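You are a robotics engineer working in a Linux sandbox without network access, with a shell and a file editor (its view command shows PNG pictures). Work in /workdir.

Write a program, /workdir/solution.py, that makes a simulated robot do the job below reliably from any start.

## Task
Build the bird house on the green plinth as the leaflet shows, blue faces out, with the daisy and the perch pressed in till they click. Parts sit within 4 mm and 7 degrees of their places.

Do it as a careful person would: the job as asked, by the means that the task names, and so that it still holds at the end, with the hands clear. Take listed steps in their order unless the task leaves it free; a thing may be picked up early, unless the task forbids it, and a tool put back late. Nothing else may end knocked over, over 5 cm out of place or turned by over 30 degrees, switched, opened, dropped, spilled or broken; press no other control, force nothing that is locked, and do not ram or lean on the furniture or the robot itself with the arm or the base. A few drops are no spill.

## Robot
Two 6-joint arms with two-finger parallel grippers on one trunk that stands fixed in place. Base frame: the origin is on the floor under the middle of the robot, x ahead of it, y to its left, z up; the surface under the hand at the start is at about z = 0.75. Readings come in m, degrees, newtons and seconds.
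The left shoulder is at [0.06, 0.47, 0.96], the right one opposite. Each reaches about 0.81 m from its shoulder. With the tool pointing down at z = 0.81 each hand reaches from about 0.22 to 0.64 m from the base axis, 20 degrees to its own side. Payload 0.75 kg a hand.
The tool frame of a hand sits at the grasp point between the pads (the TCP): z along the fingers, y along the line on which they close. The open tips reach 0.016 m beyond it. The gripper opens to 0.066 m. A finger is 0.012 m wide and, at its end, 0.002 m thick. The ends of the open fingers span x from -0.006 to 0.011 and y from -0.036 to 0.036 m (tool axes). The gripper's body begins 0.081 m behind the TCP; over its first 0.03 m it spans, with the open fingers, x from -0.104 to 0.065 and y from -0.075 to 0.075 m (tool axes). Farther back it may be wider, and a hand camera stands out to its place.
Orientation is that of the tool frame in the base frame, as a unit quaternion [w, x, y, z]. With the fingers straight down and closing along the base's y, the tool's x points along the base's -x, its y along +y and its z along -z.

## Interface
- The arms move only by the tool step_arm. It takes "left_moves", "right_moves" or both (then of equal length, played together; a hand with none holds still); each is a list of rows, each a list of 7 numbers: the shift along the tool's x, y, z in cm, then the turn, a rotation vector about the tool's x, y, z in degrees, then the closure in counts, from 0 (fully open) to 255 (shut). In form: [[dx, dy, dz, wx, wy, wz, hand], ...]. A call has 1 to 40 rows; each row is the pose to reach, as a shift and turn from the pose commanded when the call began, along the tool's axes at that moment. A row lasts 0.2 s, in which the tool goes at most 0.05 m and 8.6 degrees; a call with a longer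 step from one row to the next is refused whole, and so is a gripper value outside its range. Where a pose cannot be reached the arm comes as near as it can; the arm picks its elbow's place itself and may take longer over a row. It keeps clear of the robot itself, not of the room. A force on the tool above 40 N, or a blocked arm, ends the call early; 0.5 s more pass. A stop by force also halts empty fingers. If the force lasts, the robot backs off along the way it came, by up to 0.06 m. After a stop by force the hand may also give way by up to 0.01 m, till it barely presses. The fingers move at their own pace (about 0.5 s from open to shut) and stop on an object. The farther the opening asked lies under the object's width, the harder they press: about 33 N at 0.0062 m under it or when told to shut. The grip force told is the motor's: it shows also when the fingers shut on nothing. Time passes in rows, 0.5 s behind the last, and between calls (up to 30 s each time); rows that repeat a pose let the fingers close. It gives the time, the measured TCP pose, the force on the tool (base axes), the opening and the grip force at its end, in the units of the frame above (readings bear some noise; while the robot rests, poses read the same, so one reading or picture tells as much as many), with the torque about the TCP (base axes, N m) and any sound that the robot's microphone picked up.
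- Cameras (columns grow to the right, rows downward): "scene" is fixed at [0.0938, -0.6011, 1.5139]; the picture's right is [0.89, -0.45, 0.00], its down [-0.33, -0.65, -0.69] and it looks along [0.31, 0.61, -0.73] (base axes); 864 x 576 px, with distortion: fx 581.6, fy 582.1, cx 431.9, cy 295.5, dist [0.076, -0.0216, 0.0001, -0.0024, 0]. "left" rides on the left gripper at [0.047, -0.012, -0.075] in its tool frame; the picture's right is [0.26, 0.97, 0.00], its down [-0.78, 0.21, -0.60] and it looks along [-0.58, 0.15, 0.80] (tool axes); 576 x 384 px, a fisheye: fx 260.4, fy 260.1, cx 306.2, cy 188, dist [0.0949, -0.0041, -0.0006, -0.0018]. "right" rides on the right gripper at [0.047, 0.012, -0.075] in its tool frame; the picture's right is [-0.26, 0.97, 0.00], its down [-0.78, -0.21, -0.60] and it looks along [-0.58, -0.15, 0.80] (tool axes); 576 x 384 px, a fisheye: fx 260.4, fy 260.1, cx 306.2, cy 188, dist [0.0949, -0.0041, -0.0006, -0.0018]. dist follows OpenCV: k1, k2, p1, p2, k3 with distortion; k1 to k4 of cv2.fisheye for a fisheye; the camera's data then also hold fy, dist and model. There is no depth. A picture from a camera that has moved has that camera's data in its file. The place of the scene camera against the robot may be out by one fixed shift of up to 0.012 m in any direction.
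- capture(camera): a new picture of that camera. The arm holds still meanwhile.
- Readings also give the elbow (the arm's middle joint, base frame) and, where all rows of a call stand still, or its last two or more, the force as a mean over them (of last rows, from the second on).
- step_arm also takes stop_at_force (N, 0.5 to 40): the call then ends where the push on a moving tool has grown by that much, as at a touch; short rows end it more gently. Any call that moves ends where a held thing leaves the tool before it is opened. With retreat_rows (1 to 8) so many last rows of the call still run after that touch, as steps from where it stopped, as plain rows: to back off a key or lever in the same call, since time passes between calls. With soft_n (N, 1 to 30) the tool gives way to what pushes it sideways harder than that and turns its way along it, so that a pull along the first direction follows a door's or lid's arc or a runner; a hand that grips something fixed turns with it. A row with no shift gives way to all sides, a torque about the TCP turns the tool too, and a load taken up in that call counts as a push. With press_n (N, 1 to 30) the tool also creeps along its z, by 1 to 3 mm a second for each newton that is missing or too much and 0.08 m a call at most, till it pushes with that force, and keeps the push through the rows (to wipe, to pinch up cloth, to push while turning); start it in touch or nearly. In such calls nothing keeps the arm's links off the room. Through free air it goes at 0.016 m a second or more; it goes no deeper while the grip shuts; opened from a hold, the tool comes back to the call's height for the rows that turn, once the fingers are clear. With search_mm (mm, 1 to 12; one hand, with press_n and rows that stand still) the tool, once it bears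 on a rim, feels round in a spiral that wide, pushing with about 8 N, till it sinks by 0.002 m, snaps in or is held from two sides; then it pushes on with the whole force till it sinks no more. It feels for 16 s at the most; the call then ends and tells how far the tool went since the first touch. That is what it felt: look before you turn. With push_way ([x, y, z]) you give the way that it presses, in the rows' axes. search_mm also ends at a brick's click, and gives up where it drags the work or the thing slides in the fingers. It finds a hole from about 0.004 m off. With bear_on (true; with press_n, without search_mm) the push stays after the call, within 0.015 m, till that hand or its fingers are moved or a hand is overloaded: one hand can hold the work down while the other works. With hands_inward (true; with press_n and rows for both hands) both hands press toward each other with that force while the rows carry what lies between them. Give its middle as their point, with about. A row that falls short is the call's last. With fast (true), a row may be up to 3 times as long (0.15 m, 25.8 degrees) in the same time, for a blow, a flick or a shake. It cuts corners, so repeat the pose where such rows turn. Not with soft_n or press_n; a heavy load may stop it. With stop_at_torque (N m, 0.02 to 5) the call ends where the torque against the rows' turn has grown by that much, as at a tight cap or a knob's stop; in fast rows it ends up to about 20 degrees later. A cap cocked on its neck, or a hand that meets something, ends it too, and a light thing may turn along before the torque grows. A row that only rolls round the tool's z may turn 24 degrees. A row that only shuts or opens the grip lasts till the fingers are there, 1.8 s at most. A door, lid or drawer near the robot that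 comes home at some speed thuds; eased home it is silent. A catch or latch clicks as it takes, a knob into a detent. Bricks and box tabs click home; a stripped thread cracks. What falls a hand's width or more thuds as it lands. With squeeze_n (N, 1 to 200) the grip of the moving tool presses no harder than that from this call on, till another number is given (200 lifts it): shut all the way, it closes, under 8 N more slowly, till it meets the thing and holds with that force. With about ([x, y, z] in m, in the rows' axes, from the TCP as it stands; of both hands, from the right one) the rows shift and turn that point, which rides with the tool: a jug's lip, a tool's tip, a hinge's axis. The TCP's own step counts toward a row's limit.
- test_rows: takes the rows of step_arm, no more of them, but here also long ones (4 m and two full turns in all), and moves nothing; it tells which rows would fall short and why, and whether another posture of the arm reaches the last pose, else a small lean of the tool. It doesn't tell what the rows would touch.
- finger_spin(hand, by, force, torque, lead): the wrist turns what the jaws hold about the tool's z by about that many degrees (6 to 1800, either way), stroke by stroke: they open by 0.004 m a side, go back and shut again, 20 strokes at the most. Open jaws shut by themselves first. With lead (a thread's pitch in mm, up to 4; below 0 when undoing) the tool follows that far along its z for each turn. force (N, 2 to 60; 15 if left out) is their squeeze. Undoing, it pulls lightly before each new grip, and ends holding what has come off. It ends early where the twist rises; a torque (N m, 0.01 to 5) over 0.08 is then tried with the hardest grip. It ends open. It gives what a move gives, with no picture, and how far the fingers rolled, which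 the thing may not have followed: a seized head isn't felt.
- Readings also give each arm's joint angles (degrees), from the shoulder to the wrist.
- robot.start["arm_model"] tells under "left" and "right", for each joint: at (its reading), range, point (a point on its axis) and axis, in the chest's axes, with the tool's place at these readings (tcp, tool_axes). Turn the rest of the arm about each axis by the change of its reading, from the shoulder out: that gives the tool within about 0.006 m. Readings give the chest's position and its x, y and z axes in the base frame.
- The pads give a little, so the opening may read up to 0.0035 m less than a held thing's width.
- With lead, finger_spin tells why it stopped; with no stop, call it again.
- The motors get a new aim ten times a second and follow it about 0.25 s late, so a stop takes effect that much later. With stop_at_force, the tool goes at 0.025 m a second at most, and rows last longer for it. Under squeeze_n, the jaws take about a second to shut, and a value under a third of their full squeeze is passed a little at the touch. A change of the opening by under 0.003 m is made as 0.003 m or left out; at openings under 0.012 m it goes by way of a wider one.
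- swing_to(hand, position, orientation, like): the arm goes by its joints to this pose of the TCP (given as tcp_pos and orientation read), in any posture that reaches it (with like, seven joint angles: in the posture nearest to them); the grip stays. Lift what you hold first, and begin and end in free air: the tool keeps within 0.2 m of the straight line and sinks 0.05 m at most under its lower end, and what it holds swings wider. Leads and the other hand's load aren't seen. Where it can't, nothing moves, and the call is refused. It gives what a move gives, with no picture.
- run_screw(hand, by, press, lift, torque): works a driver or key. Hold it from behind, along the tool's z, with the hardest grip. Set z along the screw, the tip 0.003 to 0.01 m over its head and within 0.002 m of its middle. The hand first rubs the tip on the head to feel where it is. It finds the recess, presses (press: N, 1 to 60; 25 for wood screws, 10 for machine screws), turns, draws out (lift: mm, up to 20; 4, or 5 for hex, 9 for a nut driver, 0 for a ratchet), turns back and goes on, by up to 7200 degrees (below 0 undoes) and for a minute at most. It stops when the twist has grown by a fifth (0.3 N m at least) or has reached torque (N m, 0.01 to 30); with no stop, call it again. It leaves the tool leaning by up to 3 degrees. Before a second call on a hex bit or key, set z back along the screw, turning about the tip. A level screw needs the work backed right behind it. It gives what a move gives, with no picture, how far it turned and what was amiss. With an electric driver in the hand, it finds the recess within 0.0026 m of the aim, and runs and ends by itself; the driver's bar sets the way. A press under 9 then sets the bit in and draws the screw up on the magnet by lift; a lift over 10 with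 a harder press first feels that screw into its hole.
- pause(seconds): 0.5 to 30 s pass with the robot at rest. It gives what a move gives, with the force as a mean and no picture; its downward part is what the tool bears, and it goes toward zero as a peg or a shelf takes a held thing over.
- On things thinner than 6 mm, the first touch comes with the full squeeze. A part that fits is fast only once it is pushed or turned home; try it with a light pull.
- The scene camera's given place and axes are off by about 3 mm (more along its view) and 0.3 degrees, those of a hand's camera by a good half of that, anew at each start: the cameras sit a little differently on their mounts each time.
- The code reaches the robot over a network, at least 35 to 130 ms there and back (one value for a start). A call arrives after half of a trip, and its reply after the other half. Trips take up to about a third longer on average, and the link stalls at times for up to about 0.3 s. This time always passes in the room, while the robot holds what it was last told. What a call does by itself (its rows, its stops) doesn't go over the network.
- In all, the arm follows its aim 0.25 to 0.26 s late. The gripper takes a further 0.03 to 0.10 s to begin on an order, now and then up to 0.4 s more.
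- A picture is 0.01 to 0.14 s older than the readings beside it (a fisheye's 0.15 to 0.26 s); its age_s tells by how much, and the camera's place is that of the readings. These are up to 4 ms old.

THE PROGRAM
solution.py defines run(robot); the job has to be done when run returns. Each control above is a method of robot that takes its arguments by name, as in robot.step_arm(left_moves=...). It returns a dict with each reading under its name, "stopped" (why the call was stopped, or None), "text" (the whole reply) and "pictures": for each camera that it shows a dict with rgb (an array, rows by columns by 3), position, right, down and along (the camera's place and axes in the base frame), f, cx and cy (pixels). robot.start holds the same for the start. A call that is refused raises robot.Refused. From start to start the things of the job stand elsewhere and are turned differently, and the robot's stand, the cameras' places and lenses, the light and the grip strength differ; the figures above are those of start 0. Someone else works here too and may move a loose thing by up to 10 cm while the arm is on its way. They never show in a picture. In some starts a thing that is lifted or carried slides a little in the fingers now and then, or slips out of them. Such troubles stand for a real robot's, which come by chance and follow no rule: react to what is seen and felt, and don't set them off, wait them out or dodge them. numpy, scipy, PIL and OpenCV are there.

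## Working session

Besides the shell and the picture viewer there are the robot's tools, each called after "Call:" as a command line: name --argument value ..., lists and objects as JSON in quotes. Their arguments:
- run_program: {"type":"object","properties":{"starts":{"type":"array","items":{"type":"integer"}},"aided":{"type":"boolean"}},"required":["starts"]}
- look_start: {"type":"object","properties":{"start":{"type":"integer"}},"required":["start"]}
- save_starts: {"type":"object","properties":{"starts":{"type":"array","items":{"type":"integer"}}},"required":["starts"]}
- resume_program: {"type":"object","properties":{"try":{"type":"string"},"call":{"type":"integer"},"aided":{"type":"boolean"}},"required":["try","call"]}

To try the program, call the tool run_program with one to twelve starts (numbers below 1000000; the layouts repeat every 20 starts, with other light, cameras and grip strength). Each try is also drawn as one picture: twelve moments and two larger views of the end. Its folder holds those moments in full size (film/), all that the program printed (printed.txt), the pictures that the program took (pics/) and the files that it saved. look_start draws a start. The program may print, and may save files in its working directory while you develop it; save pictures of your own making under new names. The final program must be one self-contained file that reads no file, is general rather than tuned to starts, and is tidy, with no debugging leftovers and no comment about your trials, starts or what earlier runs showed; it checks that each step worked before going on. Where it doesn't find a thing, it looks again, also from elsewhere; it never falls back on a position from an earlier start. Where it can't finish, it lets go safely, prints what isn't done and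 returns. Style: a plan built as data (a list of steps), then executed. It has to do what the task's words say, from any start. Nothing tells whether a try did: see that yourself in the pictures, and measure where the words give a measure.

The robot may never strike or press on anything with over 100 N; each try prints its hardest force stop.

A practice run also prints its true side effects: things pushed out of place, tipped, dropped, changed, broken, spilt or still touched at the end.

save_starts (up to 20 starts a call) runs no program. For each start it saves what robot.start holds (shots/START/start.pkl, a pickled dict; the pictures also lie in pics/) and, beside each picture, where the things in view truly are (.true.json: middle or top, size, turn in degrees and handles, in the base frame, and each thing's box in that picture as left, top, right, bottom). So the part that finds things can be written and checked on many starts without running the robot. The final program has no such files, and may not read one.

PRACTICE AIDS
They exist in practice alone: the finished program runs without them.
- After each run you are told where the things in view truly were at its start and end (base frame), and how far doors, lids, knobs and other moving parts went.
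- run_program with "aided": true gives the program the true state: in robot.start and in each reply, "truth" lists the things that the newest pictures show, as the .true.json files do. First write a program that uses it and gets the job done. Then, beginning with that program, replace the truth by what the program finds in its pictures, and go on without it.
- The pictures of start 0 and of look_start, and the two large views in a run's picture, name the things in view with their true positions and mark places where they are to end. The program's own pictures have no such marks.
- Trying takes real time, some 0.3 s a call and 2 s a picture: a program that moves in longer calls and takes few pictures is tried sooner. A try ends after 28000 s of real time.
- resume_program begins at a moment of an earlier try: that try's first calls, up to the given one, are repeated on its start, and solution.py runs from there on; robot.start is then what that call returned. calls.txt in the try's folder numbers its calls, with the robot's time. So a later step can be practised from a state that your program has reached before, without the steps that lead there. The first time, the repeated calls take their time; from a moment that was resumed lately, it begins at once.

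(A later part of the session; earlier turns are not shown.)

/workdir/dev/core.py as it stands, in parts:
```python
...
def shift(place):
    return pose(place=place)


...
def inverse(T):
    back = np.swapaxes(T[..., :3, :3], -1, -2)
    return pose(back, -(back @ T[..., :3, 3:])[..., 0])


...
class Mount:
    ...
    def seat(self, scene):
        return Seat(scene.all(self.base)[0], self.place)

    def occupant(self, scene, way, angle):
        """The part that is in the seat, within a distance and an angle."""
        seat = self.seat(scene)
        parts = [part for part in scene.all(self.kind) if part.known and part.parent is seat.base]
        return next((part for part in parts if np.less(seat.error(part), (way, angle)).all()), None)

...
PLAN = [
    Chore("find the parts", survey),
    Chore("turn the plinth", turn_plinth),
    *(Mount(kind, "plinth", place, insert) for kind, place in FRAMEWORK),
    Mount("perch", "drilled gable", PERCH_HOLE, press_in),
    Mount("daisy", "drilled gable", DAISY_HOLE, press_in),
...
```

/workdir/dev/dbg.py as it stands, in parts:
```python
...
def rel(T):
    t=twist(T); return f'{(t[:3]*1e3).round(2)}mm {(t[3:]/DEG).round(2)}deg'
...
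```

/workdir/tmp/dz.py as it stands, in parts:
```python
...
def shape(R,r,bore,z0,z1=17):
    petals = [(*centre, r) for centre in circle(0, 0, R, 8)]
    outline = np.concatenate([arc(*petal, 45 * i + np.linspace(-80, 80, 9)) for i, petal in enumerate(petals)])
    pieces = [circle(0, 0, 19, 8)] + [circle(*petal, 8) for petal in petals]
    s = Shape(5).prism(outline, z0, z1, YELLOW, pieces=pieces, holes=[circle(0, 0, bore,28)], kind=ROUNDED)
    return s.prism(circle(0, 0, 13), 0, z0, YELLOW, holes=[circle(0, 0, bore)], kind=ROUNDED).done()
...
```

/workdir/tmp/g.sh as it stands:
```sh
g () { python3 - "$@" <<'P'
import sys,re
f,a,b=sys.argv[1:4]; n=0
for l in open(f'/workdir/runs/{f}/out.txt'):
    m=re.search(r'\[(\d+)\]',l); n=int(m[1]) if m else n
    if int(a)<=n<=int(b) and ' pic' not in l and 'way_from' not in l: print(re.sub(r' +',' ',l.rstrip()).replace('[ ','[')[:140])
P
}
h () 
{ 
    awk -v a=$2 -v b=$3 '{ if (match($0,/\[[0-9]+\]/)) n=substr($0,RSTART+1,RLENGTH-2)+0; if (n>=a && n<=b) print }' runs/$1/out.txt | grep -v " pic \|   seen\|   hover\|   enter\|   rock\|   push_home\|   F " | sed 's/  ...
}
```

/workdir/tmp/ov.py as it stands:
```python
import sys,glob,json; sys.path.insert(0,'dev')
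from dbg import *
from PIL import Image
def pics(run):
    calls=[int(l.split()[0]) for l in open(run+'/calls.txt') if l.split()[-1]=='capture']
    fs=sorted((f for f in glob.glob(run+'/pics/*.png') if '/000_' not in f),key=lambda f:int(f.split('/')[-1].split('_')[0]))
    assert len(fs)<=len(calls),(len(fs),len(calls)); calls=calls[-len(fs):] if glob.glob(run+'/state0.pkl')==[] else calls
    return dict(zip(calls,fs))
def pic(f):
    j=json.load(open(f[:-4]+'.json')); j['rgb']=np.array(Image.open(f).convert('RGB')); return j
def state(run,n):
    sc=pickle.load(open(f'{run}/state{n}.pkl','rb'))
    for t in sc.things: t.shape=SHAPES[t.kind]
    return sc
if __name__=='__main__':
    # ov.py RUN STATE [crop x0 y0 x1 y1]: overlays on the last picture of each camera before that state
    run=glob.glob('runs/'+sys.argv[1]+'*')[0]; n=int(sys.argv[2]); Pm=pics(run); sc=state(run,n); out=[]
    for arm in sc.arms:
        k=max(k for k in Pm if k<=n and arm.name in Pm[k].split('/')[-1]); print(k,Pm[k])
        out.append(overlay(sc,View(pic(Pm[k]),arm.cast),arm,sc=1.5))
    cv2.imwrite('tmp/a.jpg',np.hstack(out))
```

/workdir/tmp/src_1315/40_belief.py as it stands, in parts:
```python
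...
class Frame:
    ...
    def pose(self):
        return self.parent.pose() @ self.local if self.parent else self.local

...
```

Call:
run_program --starts '[121,124,128,139,135]' --aided true

```text
start 121: the program ran to its end; ended at 1594 s after 849 calls; force stops 0; side effects: none; picture: runs/053_start121/film.png
truly, at the start (base frame, m): bird house plinth middle [0.43, -0.088, 0.763], turned 176.0 degrees; grooved post middle [0.363, 0.161, 0.82], turned -96.0 degrees; grooved post middle [0.443, 0.153, 0.82], turned -6.0 degrees; grooved post middle [0.357, 0.097, 0.82], turned -96.0 degrees; grooved post middle [0.436, 0.088, 0.82], turned 174.0 degrees; side wall middle [0.344, 0.284, 0.81], turned -96.0 degrees; side wall middle [0.391, 0.279, 0.81], turned -96.0 degrees; drilled gable middle [0.443, 0.274, 0.841], turned -96.0 degrees; plain gable middle [0.488, 0.269, 0.841], turned -96.0 degrees; picket fence middle [0.415, -0.485, 0.792], turned -91.0 degrees; picket fence middle [0.468, -0.486, 0.792], turned -91.0 degrees; pitched roof middle [0.446, -0.293, 0.809], turned 175.0 degrees; daisy ring middle [0.315, -0.4, 0.767], turned 177.0 degrees; perch peg middle [0.371, -0.448, 0.767], turned -98.0 degrees; parts board middle [0.407, 0.197, 0.765], turned -96.0 degrees; parts board middle [0.412, -0.385, 0.761], turned -91.0 degrees
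truly, at the end (base frame, m): bird house plinth middle [0.35, -0.082, 0.763], turned -8.0 degrees; grooved post middle [0.31, -0.011, 0.813], turned -98.0 degrees; grooved post middle [0.296, -0.11, 0.813], turned -8.0 degrees; grooved post middle [0.408, -0.024, 0.813], turned 172.0 degrees; grooved post middle [0.395, -0.123, 0.813], turned 82.0 degrees; side wall middle [0.302, -0.059, 0.823], turned -98.0 degrees; drilled gable middle [0.345, -0.117, 0.854], turned -8.0 degrees; plain gable middle [0.358, -0.017, 0.854], turned 172.0 degrees; picket fence middle [0.396, -0.16, 0.785], turned 172.0 degrees; picket fence middle [0.285, -0.144, 0.785], turned -8.0 degrees; pitched roof middle [0.352, -0.066, 0.908], turned 172.0 degrees; daisy ring middle [0.344, -0.123, 0.847], turned 5.0 degrees; perch peg middle [0.342, -0.139, 0.802], turned -9.0 degrees; parts board middle [0.412, -0.385, 0.761], turned -91.0 degrees; gel swatch tile middle [0.39, -0.6, 0.751], turned -90.0 degrees; thirty second key middle [0.557, -0.659, 0.849], slid to -0.0 (shut 0.0, open 0.002)
truly, parts that move: thirty second key slides from 0 (shut) to 2 (open) mm: -0 at the start, -0 to -0 on the way, -0 at the end; sixty second key slides from 0 (shut) to 2 (open) mm: -0 at the start, -0 to -0 on the way, -0 at the end
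left []

start 124: the program ran to its end; ended at 1703 s after 925 calls; force stops 0; side effects: none; picture: runs/053_start124/film.png
truly, at the start (base frame, m): bird house plinth middle [0.395, -0.1, 0.763], turned -90.0 degrees; grooved post middle [0.284, 0.142, 0.82], turned -92.0 degrees; grooved post middle [0.364, 0.139, 0.82], turned -2.0 degrees; grooved post middle [0.282, 0.077, 0.82], turned -92.0 degrees; grooved post middle [0.362, 0.074, 0.82], turned 178.0 degrees; side wall middle [0.255, 0.263, 0.81], turned -92.0 degrees; side wall middle [0.303, 0.261, 0.81], turned -92.0 degrees; drilled gable middle [0.355, 0.259, 0.841], turned -92.0 degrees; plain gable middle [0.401, 0.258, 0.841], turned -92.0 degrees; picket fence middle [0.373, -0.479, 0.792], turned -92.0 degrees; picket fence middle [0.426, -0.481, 0.792], turned -92.0 degrees; pitched roof middle [0.394, -0.319, 0.809], turned -92.0 degrees; daisy ring middle [0.302, -0.428, 0.767], turned -92.0 degrees; perch peg middle [0.471, -0.546, 0.758], turned -51.0 degrees; parts board middle [0.372, -0.379, 0.761], turned -92.0 degrees; parts board middle [0.325, 0.18, 0.765], turned -92.0 degrees
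truly, at the end (base frame, m): bird house plinth middle [0.372, -0.093, 0.763], turned -27.0 degrees; grooved post middle [0.312, -0.101, 0.813], turned -26.0 degrees; grooved post middle [0.401, -0.147, 0.813], turned 62.0 degrees; grooved post middle [0.357, -0.012, 0.813], turned -117.0 degrees; grooved post middle [0.446, -0.057, 0.813], turned 153.0 degrees; drilled gable middle [0.357, -0.124, 0.854], turned -28.0 degrees; plain gable middle [0.403, -0.035, 0.854], turned 153.0 degrees; picket fence middle [0.389, -0.181, 0.785], turned 153.0 degrees; picket fence middle [0.29, -0.131, 0.785], turned -27.0 degrees; pitched roof middle [0.38, -0.079, 0.908], turned -27.0 degrees; daisy ring middle [0.354, -0.13, 0.847], turned 152.0 degrees; perch peg middle [0.346, -0.144, 0.802], turned 151.0 degrees; parts board middle [0.372, -0.379, 0.761], turned -92.0 degrees; gel swatch tile middle [0.34, -0.6, 0.751], turned -90.0 degrees; thirty second key middle [0.507, -0.659, 0.849], slid to -0.0 (shut 0.0, open 0.002); medium paper leaf middle [0.505, 0.5, 0.752], its own corners [[0.497, 0.537, 0.751], [0.485, 0.491, 0.758], [0.517, 0.472, 0.753], [0.525, 0.507, 0.758]], 100% lying open
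truly, parts that move: thirty second key slides from 0 (shut) to 2 (open) mm: -0 at the start, -0 to -0 on the way, -0 at the end; sixty second key slides from 0 (shut) to 2 (open) mm: -0 at the start, -0 to -0 on the way, -0 at the end
fit a perch to the drilled gable: the perch is not where it was
fit a roof to the plinth: the right arm was held up: stopped in row 5 (right hand): the held thing left the tool; the commanded pose is now the measured one
left []

start 128: the program ran to its end; ended at 1490 s after 811 calls; force stops 0; side effects: none; picture: runs/053_start128/film.png
truly, at the start (base frame, m): bird house plinth middle [0.377, 0.002, 0.763], turned -93.0 degrees; grooved post middle [0.291, 0.27, 0.82], turned -94.0 degrees; grooved post middle [0.37, 0.264, 0.82], turned -4.0 degrees; grooved post middle [0.286, 0.205, 0.82], turned -94.0 degrees; grooved post middle [0.366, 0.199, 0.82], turned 176.0 degrees; side wall middle [0.267, 0.392, 0.81], turned -94.0 degrees; side wall middle [0.315, 0.388, 0.81], turned -94.0 degrees; drilled gable middle [0.367, 0.385, 0.841], turned -94.0 degrees; plain gable middle [0.412, 0.381, 0.841], turned -94.0 degrees; picket fence middle [0.364, -0.372, 0.792], turned -86.0 degrees; picket fence middle [0.417, -0.368, 0.792], turned -86.0 degrees; pitched roof middle [0.369, -0.211, 0.809], turned -86.0 degrees; daisy ring middle [0.288, -0.328, 0.767], turned -86.0 degrees; perch peg middle [0.294, -0.396, 0.79], turned -86.0 degrees; parts board middle [0.333, 0.307, 0.765], turned -94.0 degrees; parts board middle [0.353, -0.272, 0.761], turned -86.0 degrees
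truly, at the end (base frame, m): bird house plinth middle [0.362, 0.03, 0.763], turned -19.0 degrees; grooved post middle [0.398, -0.019, 0.813], turned 70.0 degrees; grooved post middle [0.43, 0.076, 0.813], turned 161.0 degrees; grooved post middle [0.304, 0.013, 0.813], turned -18.0 degrees; grooved post middle [0.335, 0.108, 0.813], turned -109.0 degrees; side wall middle [0.32, 0.062, 0.823], turned -109.0 degrees; drilled gable middle [0.351, -0.003, 0.854], turned -19.0 degrees; plain gable middle [0.383, 0.092, 0.854], turned 162.0 degrees; picket fence middle [0.393, -0.055, 0.785], turned 161.0 degrees; picket fence middle [0.286, -0.019, 0.785], turned -19.0 degrees; pitched roof middle [0.367, 0.045, 0.908], turned -19.0 degrees; perch peg middle [0.344, -0.024, 0.802], turned -19.0 degrees; gel swatch tile middle [0.34, -0.5, 0.751], turned -90.0 degrees; thirty second key middle [0.507, -0.559, 0.849], slid to -0.0 (shut 0.0, open 0.002); sixty second key middle [0.507, -0.589, 0.849], slid to -0.0 (shut 0.0, open 0.002); gel swatch tile middle [0.34, -0.59, 0.751], turned -90.0 degrees
truly, parts that move: thirty second key slides from 0 (shut) to 2 (open) mm: -0 at the start, -0 to -0 on the way, -0 at the end; sixty second key slides from 0 (shut) to 2 (open) mm: -0 at the start, -0 to -0 on the way, -0 at the end
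left []

start 139: the program ran to its end; ended at 1765 s after 943 calls; force stops 0; side effects: none; picture: runs/053_start139/film.png
truly, at the start (base frame, m): bird house plinth middle [0.367, 0.108, 0.763], turned -94.0 degrees; grooved post middle [0.325, 0.364, 0.82], turned -77.0 degrees; grooved post middle [0.403, 0.382, 0.82], turned 13.0 degrees; grooved post middle [0.34, 0.301, 0.82], turned -77.0 degrees; grooved post middle [0.417, 0.319, 0.82], turned -167.0 degrees; side wall middle [0.266, 0.474, 0.81], turned -77.0 degrees; side wall middle [0.313, 0.484, 0.81], turned -77.0 degrees; drilled gable middle [0.364, 0.496, 0.841], turned -77.0 degrees; plain gable middle [0.408, 0.507, 0.841], turned -77.0 degrees; picket fence middle [0.359, -0.261, 0.792], turned -90.0 degrees; picket fence middle [0.412, -0.261, 0.792], turned -90.0 degrees; pitched roof middle [0.374, -0.101, 0.809], turned -90.0 degrees; daisy ring middle [0.286, -0.213, 0.767], turned -90.0 degrees; perch peg middle [0.268, -0.293, 0.767], turned 24.0 degrees; parts board middle [0.354, -0.161, 0.761], turned -90.0 degrees; leaflet middle [0.607, -0.135, 0.883], turned -89.0 degrees
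truly, at the end (base frame, m): bird house plinth middle [0.415, 0.14, 0.763], turned -19.0 degrees; grooved post middle [0.451, 0.09, 0.813], turned 71.0 degrees; grooved post middle [0.357, 0.123, 0.813], turned -20.0 degrees; grooved post middle [0.39, 0.218, 0.813], turned -109.0 degrees; side wall middle [0.374, 0.172, 0.823], turned -109.0 degrees; drilled gable middle [0.403, 0.107, 0.854], turned -19.0 degrees; picket fence middle [0.445, 0.054, 0.785], turned 161.0 degrees; picket fence middle [0.339, 0.092, 0.785], turned -19.0 degrees; pitched roof middle [0.42, 0.155, 0.908], turned -19.0 degrees; daisy ring middle [0.401, 0.1, 0.847], turned -19.0 degrees; perch peg middle [0.396, 0.085, 0.802], turned 164.0 degrees; parts board middle [0.355, 0.412, 0.765], turned -77.0 degrees; thirty second key middle [0.507, -0.459, 0.849], slid to -0.0 (shut 0.0, open 0.002); sixty second key middle [0.507, -0.489, 0.849], slid to -0.0 (shut 0.0, open 0.002); gel swatch tile middle [0.34, -0.49, 0.751], turned -90.0 degrees; art brush middle [0.24, -0.49, 0.755], turned -90.0 degrees
truly, parts that move: thirty second key slides from 0 (shut) to 2 (open) mm: -0 at the start, -0 to -0 on the way, -0 at the end; sixty second key slides from 0 (shut) to 2 (open) mm: -0 at the start, -0 to -0 on the way, -0 at the end; glue nozzle turns from 0 (shut) to 120 (open) degrees: 120 at the start, 120 to 120 on the way, 120 at the end
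turn the plinth: the plinth is not where it was
fit a plain gable to the plinth: the plinth is not where it was
left []

start 135: the program ran to its end; ended at 1590 s after 883 calls; force stops 0; side effects: none; picture: runs/053_start135/film.png
truly, at the start (base frame, m): bird house plinth middle [0.395, 0.05, 0.763], turned -90.0 degrees; grooved post middle [0.328, 0.289, 0.82], turned -76.0 degrees; grooved post middle [0.405, 0.308, 0.82], turned 14.0 degrees; grooved post middle [0.343, 0.226, 0.82], turned -76.0 degrees; grooved post middle [0.421, 0.245, 0.82], turned -166.0 degrees; side wall middle [0.268, 0.398, 0.81], turned -76.0 degrees; side wall middle [0.314, 0.409, 0.81], turned -76.0 degrees; drilled gable middle [0.365, 0.422, 0.841], turned -76.0 degrees; plain gable middle [0.409, 0.433, 0.841], turned -76.0 degrees; picket fence middle [0.363, -0.321, 0.792], turned -85.0 degrees; picket fence middle [0.416, -0.316, 0.792], turned -85.0 degrees; pitched roof middle [0.364, -0.16, 0.809], turned -85.0 degrees; daisy ring middle [0.286, -0.28, 0.767], turned -85.0 degrees; perch peg middle [0.294, -0.347, 0.79], turned -85.0 degrees; parts board middle [0.357, 0.338, 0.765], turned -76.0 degrees; parts board middle [0.349, -0.222, 0.761], turned -85.0 degrees
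truly, at the end (base frame, m): bird house plinth middle [0.412, 0.082, 0.763], turned -54.0 degrees; grooved post middle [0.413, 0.021, 0.813], turned 36.0 degrees; grooved post middle [0.355, 0.102, 0.813], turned -54.0 degrees; grooved post middle [0.495, 0.079, 0.813], turned 126.0 degrees; grooved post middle [0.436, 0.16, 0.813], turned -145.0 degrees; side wall middle [0.396, 0.132, 0.823], turned -145.0 degrees; side wall middle [0.455, 0.05, 0.823], turned 35.0 degrees; drilled gable middle [0.384, 0.062, 0.854], turned -55.0 degrees; picket fence middle [0.388, -0.005, 0.785], turned 126.0 degrees; picket fence middle [0.322, 0.086, 0.785], turned -54.0 degrees; pitched roof middle [0.424, 0.091, 0.908], turned -54.0 degrees; daisy ring middle [0.378, 0.058, 0.847], turned -55.0 degrees; perch peg middle [0.365, 0.049, 0.802], turned 127.0 degrees; gel swatch tile middle [0.34, -0.45, 0.751], turned -90.0 degrees; thirty second key middle [0.507, -0.509, 0.849], slid to -0.0 (shut 0.0, open 0.002); sixty second key middle [0.507, -0.539, 0.849], slid to -0.0 (shut 0.0, open 0.002)
truly, parts that move: thirty second key slides from 0 (shut) to 2 (open) mm: -0 at the start, -0 to -0 on the way, -0 at the end; sixty second key slides from 0 (shut) to 2 (open) mm: -0 at the start, -0 to -0 on the way, -0 at the end
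fit a wall to the plinth: no hand can get at the wall
fit a wall to the plinth: no hand can get at the wall
fit a wall to the plinth: no hand can get at the wall
fit a wall to the plinth: no hand can get at the wall
fit a wall to the plinth: no hand can get at the wall
left [7]
```

```bash
cd /workdir; cat tmp/s1 tmp/s2 | cut -c1-170; tail -15 runs/053_start135/out.txt; grep -n "!!!\|OFF\|TRUTH" runs/053_start1{35,39,24}/out.txt | cut -c1-150
```

```text
4 L4 perch moved -58,-21 (0.373 -0.111 -26) wa> pe> pe> ok 86s
6 L6 perch moved -11,-32 (0.403 -0.031 -25) wa> ok 74s
8 L8  (0.365 +0.021 -15) ok 80s
10 L10 perch moved 44,-24 (0.367 +0.049 -19) ok 78s
12 L12 perch moved 21,93 (0.369 +0.016 -18) ok 63s 
      13:HIT right roof -4 push_down<push_home<insert 
      13:HIT right roof -6 push_down<push_home<insert
14 L14 roof moved 15,-26 (0.366 -0.028 -7) pe> pe> ok 75s
16 L16 roof moved 44,19 (0.386 -0.009 5) pe> pe> pe> FAILED [10, 11, 12, 13, 14] 86s 
      10:!!! the right arm has no clear way
18 L18 left board moved -34,-6 (0.394 -0.104 -28) wall=9 wa> da> da> ok 91s
20 L0 daisy moved -16,26 (0.365 +0.041 -16) da> da> ok 76s 
      10:HIT right right board -4 pinch<pinch_<take
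22 L2 daisy moved 5,85 (0.370 +0.046 -35) perch=22 pe> pe> ok 96s 
      10:HIT right table -7 pinch<pinch_<take
24 L4 perch moved -59,-7 (0.372 -0.100 -26) wa> pe> pe> ok 81s
26 L6 left board moved 58,28 (0.431 -0.017 -27) wall=10 wa> ok 70s 
      7:HIT right post -6 push_down<push_home<insert
28 L8 daisy moved 26,-16 (0.368 +0.011 -20) ok 74s
30 L10  (0.374 +0.050 -15) ok 77s 
      10:HIT right table -4 pinch<pinch_<take
32 L12 left board moved -40,52 (0.375 +0.042 -19) ok 81s
34 L14 perch moved 34,3 (0.386 -0.034 -22) fe> fe> ok 81s
36 L16 perch moved -5,35 (0.375 -0.034 -9) ok 83s
5 L5  (0.365 +0.067 -13) ok 72s 
      8:!!! the plinth is not where it was 
      13:HIT right roof -5 enter<insert<do
7 L7 perch moved 5,-40 (0.358 +0.067 -14) ok 64s 
      10:HIT right right board -4 pinch<pinch_<take
9 L9 plinth moved -29,-7 (0.372 +0.071 -15) ok 84s 
      10:HIT right right board -5 pinch<pinch_<take 
      10:HIT right drilled gable -5 enter<try_entry<press_in
11 L11  (0.367 +0.007 -24) pe> pe> ok 90s
13 L13  (0.354 +0.131 -12) pe> pe> da> da> ok 69s
15 L15  (0.408 +0.102 -52) da> da> ok 58s
17 L17 plinth moved 44,5 (0.347 +0.008 -23) pe> pe> ok 75s 
      10:HIT right right board -4 pinch<pinch_<take 
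      12:RANGE right approach<insert<do 4 45
19 L19 perch moved 56,12 (0.415 +0.139 -13) ok 64s 
      8:!!! the plinth is not where it was
21 L1  (0.340 -0.084 -7) ok 85s
23 L3  (0.407 +0.043 -20) ok 79s 
      10:HIT right right board -4 pinch<pinch_<take
25 L5 perch moved 57,-74 (0.372 +0.063 -16) ok 75s
27 L7  (0.360 +0.062 -17) ok 63s 
      10:HIT right right board -4 pinch<pinch_<take
29 L9  (0.375 +0.058 -18) ok 65s 
      10:HIT right right board -5 pinch<pinch_<take
31 L11  (0.368 +0.009 -22) pe> pe> ok 80s
33 L13 perch moved 10,63 (0.352 +0.123 -11) perch=inf perch=inf perch=inf perch=inf FAILED [10, 11, 12, 13, 14] 49s 
      10:!!! no hand can take the perch
35 L15 perch moved 31,-21 (0.406 +0.079 -50) wa> ok 71s
37 L17  (0.378 +0.016 -23) pe> pe> ok 85s 
      10:HIT right right board -4 pinch<pinch_<take 
      13:HIT right roof -6 enter<insert<do 
      13:HIT right roof -4 enter<insert<do
39 L19  (0.311 +0.119 21) ok 75s
  [882] 1708s recover
LEFT [7]
  post 0.2mm 0.5deg
  post 0.2mm 0.5deg
  post 0.6mm 0.2deg
  post 0.6mm 0.3deg
  wall 1.4mm 0.9deg
  wall 3.4mm 2.6deg
  plain gable 1.2mm 0.2deg
  drilled gable 1.5mm 0.7deg
  perch 0.3mm 0.4deg
  daisy 0.3mm 0.1deg
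  fence 0.8mm 0.5deg
  fence 1.0mm 0.2deg
  roof 1.0mm 0.2deg
runs/053_start135/out.txt:405:!!! [844] 1645s no hand can get at the wall
runs/053_start135/out.txt:412:!!! [853] 1660s no hand can get at the wall
runs/053_start135/out.txt:419:!!! [863] 1676s no hand can get at the wall
runs/053_start135/out.txt:426:!!! [873] 1694s no hand can get at the wall
runs/053_start135/out.txt:433:!!! [882] 1708s no hand can get at the wall
runs/053_start139/out.txt:84:  [145] TRUTH bird house plinth [284. 114. 763.] -94.0 0
runs/053_start139/out.txt:86:!!! [147] 426s the plinth is not where it was
runs/053_start139/out.txt:259:!!! [520] 1003s the plinth is not where it was
runs/053_start124/out.txt:266:!!! [546] 1042s the perch is not where it was
runs/053_start124/out.txt:399:!!! [858] 1692s the right arm was held up: stopped in row 5 (right hand): the held thing left the tool; the commanded po
```

```bash
cd /workdir; . tmp/g.sh; h 053_start124 835 880; grep -n "held thing" runs/049_start68/out.txt; h 049_start68 760 790;  cat > tmp/a7.py <<'P'
import sys,re,time; sys.path[:0]=['.','dev','tmp']
from ov import *
run='runs/053_start135'; t=open(run+'/out.txt').read()
for c,k in re.findall(r'=== \[(\d+)\] \d+s step (\d+) ',t)[8:]:
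    sc=state(run,int(c)); p=PLAN[7].occupant(sc,.05,1); T=PLAN[7].seat(sc).pose()
    print(k,c,rel(shift(-p.shape.middle)@inverse(T)@p.pose()@shift(p.shape.middle)),np.sqrt(np.diag(sc.belief.covariance)[p.index])*[1e3,1e3,1e3,57,57,57])
P
python3 tmp/a7.py; cat src/40_belief.py
```

```text
 final 0.5mm 0.4deg 
=== [840] 1664s step 14 fit a roof to the plinth cpu 221
 [840] 1665s way_from_table (0s) 0.6 right 15deg@[0. 0. 97.]w14 > None
 [855] 1686s pick_up (21s) [-0.4 0.68 0.56]mm [0.07 0.28 -0.33]deg w13.3
 [855] 1686s way_from_hand (0s) 0.2 right 15deg@[-0. -0. 97.]w14 > None
[856] >>> stopped in row 5 (right hand): the held thing left the tool; the commanded pose is now the measured one
!!! [858] 1692s the right arm was held up: stopped in row 5 (right hand): the held thing left the tool; the commanded pose is now 
 [858] 1692s recover
 [871] 1713s is_there (18s) roof False
 [880] 1724s is_there (12s) roof True
=== [880] 1724s step 14 fit a roof to the plinth cpu 230
 [880] 1724s way_from_table (0s) 0.6 right 15deg@[0. 0. 97.]w14 > None
377:[769] >>> stopped in row 6 (right hand): the held thing left the tool; the commanded pose is now the measured one
378:  [771] 1555s pick_up failed: the right arm was held up: stopped in row 6 (right hand): the held thing left the tool; the commanded pose is now the measured one
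379:!!! [771] 1555s the right arm was held up: stopped in row 6 (right hand): the held thing left the tool; the commanded pose is now the measured one
[769] >>> stopped in row 6 (right hand): the held thing left the tool; the commanded pose is now the measured one
 [771] 1555s pick_up failed: the right arm was held up: stopped in row 6 (right hand): the held thing left the tool; the commanded
!!! [771] 1555s the right arm was held up: stopped in row 6 (right hand): the held thing left the tool; the commanded pose is now 
 [771] 1556s recover
 [771] 1556s hunt roof [365. -214. 840.]
[778] search roof 2s [(19.4, 2, [364.0, -214.0, 812.0])]
 [778] 1565s hunt (9s) [364. -214. 812.]
=== [778] 1565s step 14 fit a roof to the plinth cpu 198
 [778] 1565s way_from_table (0s) 0.9 right 30deg@[0. 2. 97.]w14 > None
8 447 [-0.52  0.32 -0.09]mm [-0.37  0.22 -0.05]deg [0.21 0.16 0.18 0.12 0.14 0.17]
9 500 [-0.51 -0.34  0.21]mm [ 0.01  0.43 -0.15]deg [0.28 0.15 0.25 0.11 0.19 0.16]
10 549 [ 0.65 -0.62  0.07]mm [-0.13  0.99 -0.12]deg [0.27 0.16 0.24 0.13 0.23 0.22]
11 623 [ 0.64 -0.68  0.  ]mm [-0.13  0.8  -0.26]deg [0.37 0.28 0.57 0.28 0.45 0.43]
12 694 [ 0.25 -0.84 -0.79]mm [-0.1   0.53 -0.25]deg [0.43 0.37 1.07 0.61 0.65 0.52]
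13 743 [ 2.08 -1.2  -1.54]mm [ 0.27  2.43 -0.16]deg [0.45 0.48 0.83 0.95 0.55 0.74]
14 788 [ 1.08 -1.59 -2.38]mm [ 0.75  1.18 -2.15]deg [0.52 0.55 0.64 0.46 0.38 0.41]
7 833 [ 1.05 -2.18 -2.35]mm [ 0.06  1.19 -2.32]deg [0.53 0.39 1.23 0.83 0.86 0.66]
7 844 [ 1.05 -2.18 -2.36]mm [ 0.06  1.19 -2.32]deg [0.61 0.49 1.72 1.15 1.17 0.89]
7 853 [ 1.06 -2.19 -2.37]mm [ 0.07  1.19 -2.32]deg [0.68 0.57 2.09 1.4  1.42 1.07]
7 863 [ 1.05 -2.2  -2.37]mm [ 0.07  1.18 -2.32]deg [0.74 0.65 2.41 1.61 1.62 1.23]
7 873 [ 1.05 -2.21 -2.37]mm [ 0.08  1.18 -2.32]deg [0.8  0.71 2.69 1.79 1.81 1.36]
# -------------------------------------------------------------------------------------- estimation

def spread(shifts, turns):
    """Six standard deviations, from millimetres and degrees."""
    return np.r_[np.broadcast_to(shifts, 3) * MM, np.broadcast_to(turns, 3) * DEG]


class Belief:
    """A Kalman filter over the errors of all members. Each member keeps its own mean."""

    def __init__(self):
        self.covariance = np.zeros((0, 0))
        self.members = []

    def enlist(self, member, deviations):
        start = len(self.covariance)
        self.covariance = np.pad(self.covariance, (0, len(deviations)))
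        self.covariance[start:, start:] = np.diag(np.square(deviations))
        self.members.append(member)
        return slice(start, len(self.covariance))

    def relation(self, eye, thing):
        """A thing's pose as seen from another, that pose's Jacobian and its covariance."""
        T = thing.pose()
        rows = adjoint(inverse(T)) @ (thing.jacobian() - eye.jacobian())
        return inverse(eye.pose()) @ T, rows, rows @ self.covariance @ rows.T

    def update(self, eye, thing, measured, information, gradient=np.zeros(6)):
        total = np.zeros(len(self.covariance))
        for _ in range(5):
            expected, rows, covariance = self.relation(eye, thing)
            gain = self.covariance @ rows.T @ np.linalg.inv(np.eye(6) + information @ covariance)
            error = twist(inverse(measured) @ expected) - rows @ total
            step = gain @ (gradient - information @ error) - total
            total += step
            for member in self.members:
                member.correct(step[member.index])
            if np.abs(step).max() < 2e-3:
                break
        self.covariance -= gain @ information @ rows @ self.covariance
        self.covariance = (self.covariance + self.covariance.T) / 2


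class Frame:
    """A pose that is estimated against its parent, or against the robot's base if it has none."""

    def __init__(self, belief, parent=None, local=SAME, deviations=np.zeros(6)):
        self.belief, self.parent, self.local = belief, parent, local
        self.index = belief.enlist(self, deviations)

    def pose(self):
        return self.parent.pose() @ self.local if self.parent else self.local

    def jacobian(self):
        rows = self.parent.jacobian() if self.parent else np.zeros((6, len(self.belief.covariance)))
        rows[:, self.index] += adjoint(self.pose())
        return rows

    def correct(self, step):
        self.local = self.local @ motion(step)

    def fade(self, kept):
        self.belief.covariance[self.index] *= kept
        self.belief.covariance[:, self.index] *= kept

    def loosen(self, deviations, axes=None):
        """Allows for an unseen move, along and about the given axes or else its own."""
        into = np.eye(6) if axes is None else adjoint(inverse(self.pose()) @ axes)
        self.belief.covariance[self.index, self.index] += into * np.square(deviations) @ into.T

    def put(self, parent, T, deviations, axes=None):
        """Starts afresh at pose T in the base frame."""
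        self.parent, self.local = parent, inverse(parent.pose()) @ T if parent else T
        self.fade(0)
        self.loosen(deviations, axes)
```

```bash
cd /workdir; ps aux | grep -c stress.py; wc -l src/*; tail -n 5 tmp/s1 tmp/s2
```

```text
3
    38 src/00_head.py
    73 src/10_geometry.py
   258 src/20_shapes.py
   243 src/30_vision.py
    75 src/40_belief.py
   110 src/50_linkage.py
   149 src/60_arm.py
   112 src/65_planning.py
   255 src/70_scene.py
   135 src/72_search.py
    78 src/74_survey.py
   220 src/76_grips.py
    90 src/78_handling.py
    95 src/79_plinth.py
   232 src/80_fitting.py
    88 src/82_pressing.py
    92 src/85_recovery.py
   119 src/90_plan.py
  2462 total
==> tmp/s1 <==
30 L10  (0.374 +0.050 -15) ok 77s 
      10:HIT right table -4 pinch<pinch_<take
32 L12 left board moved -40,52 (0.375 +0.042 -19) ok 81s
34 L14 perch moved 34,3 (0.386 -0.034 -22) fe> fe> ok 81s
36 L16 perch moved -5,35 (0.375 -0.034 -9) ok 83s

==> tmp/s2 <==
      10:HIT right right board -4 pinch<pinch_<take 
      13:HIT right roof -6 enter<insert<do 
      13:HIT right roof -4 enter<insert<do
39 L19  (0.311 +0.119 21) ok 75s
41 L1 plinth moved -41,40 (0.339 -0.079 -7) ok 85s
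```

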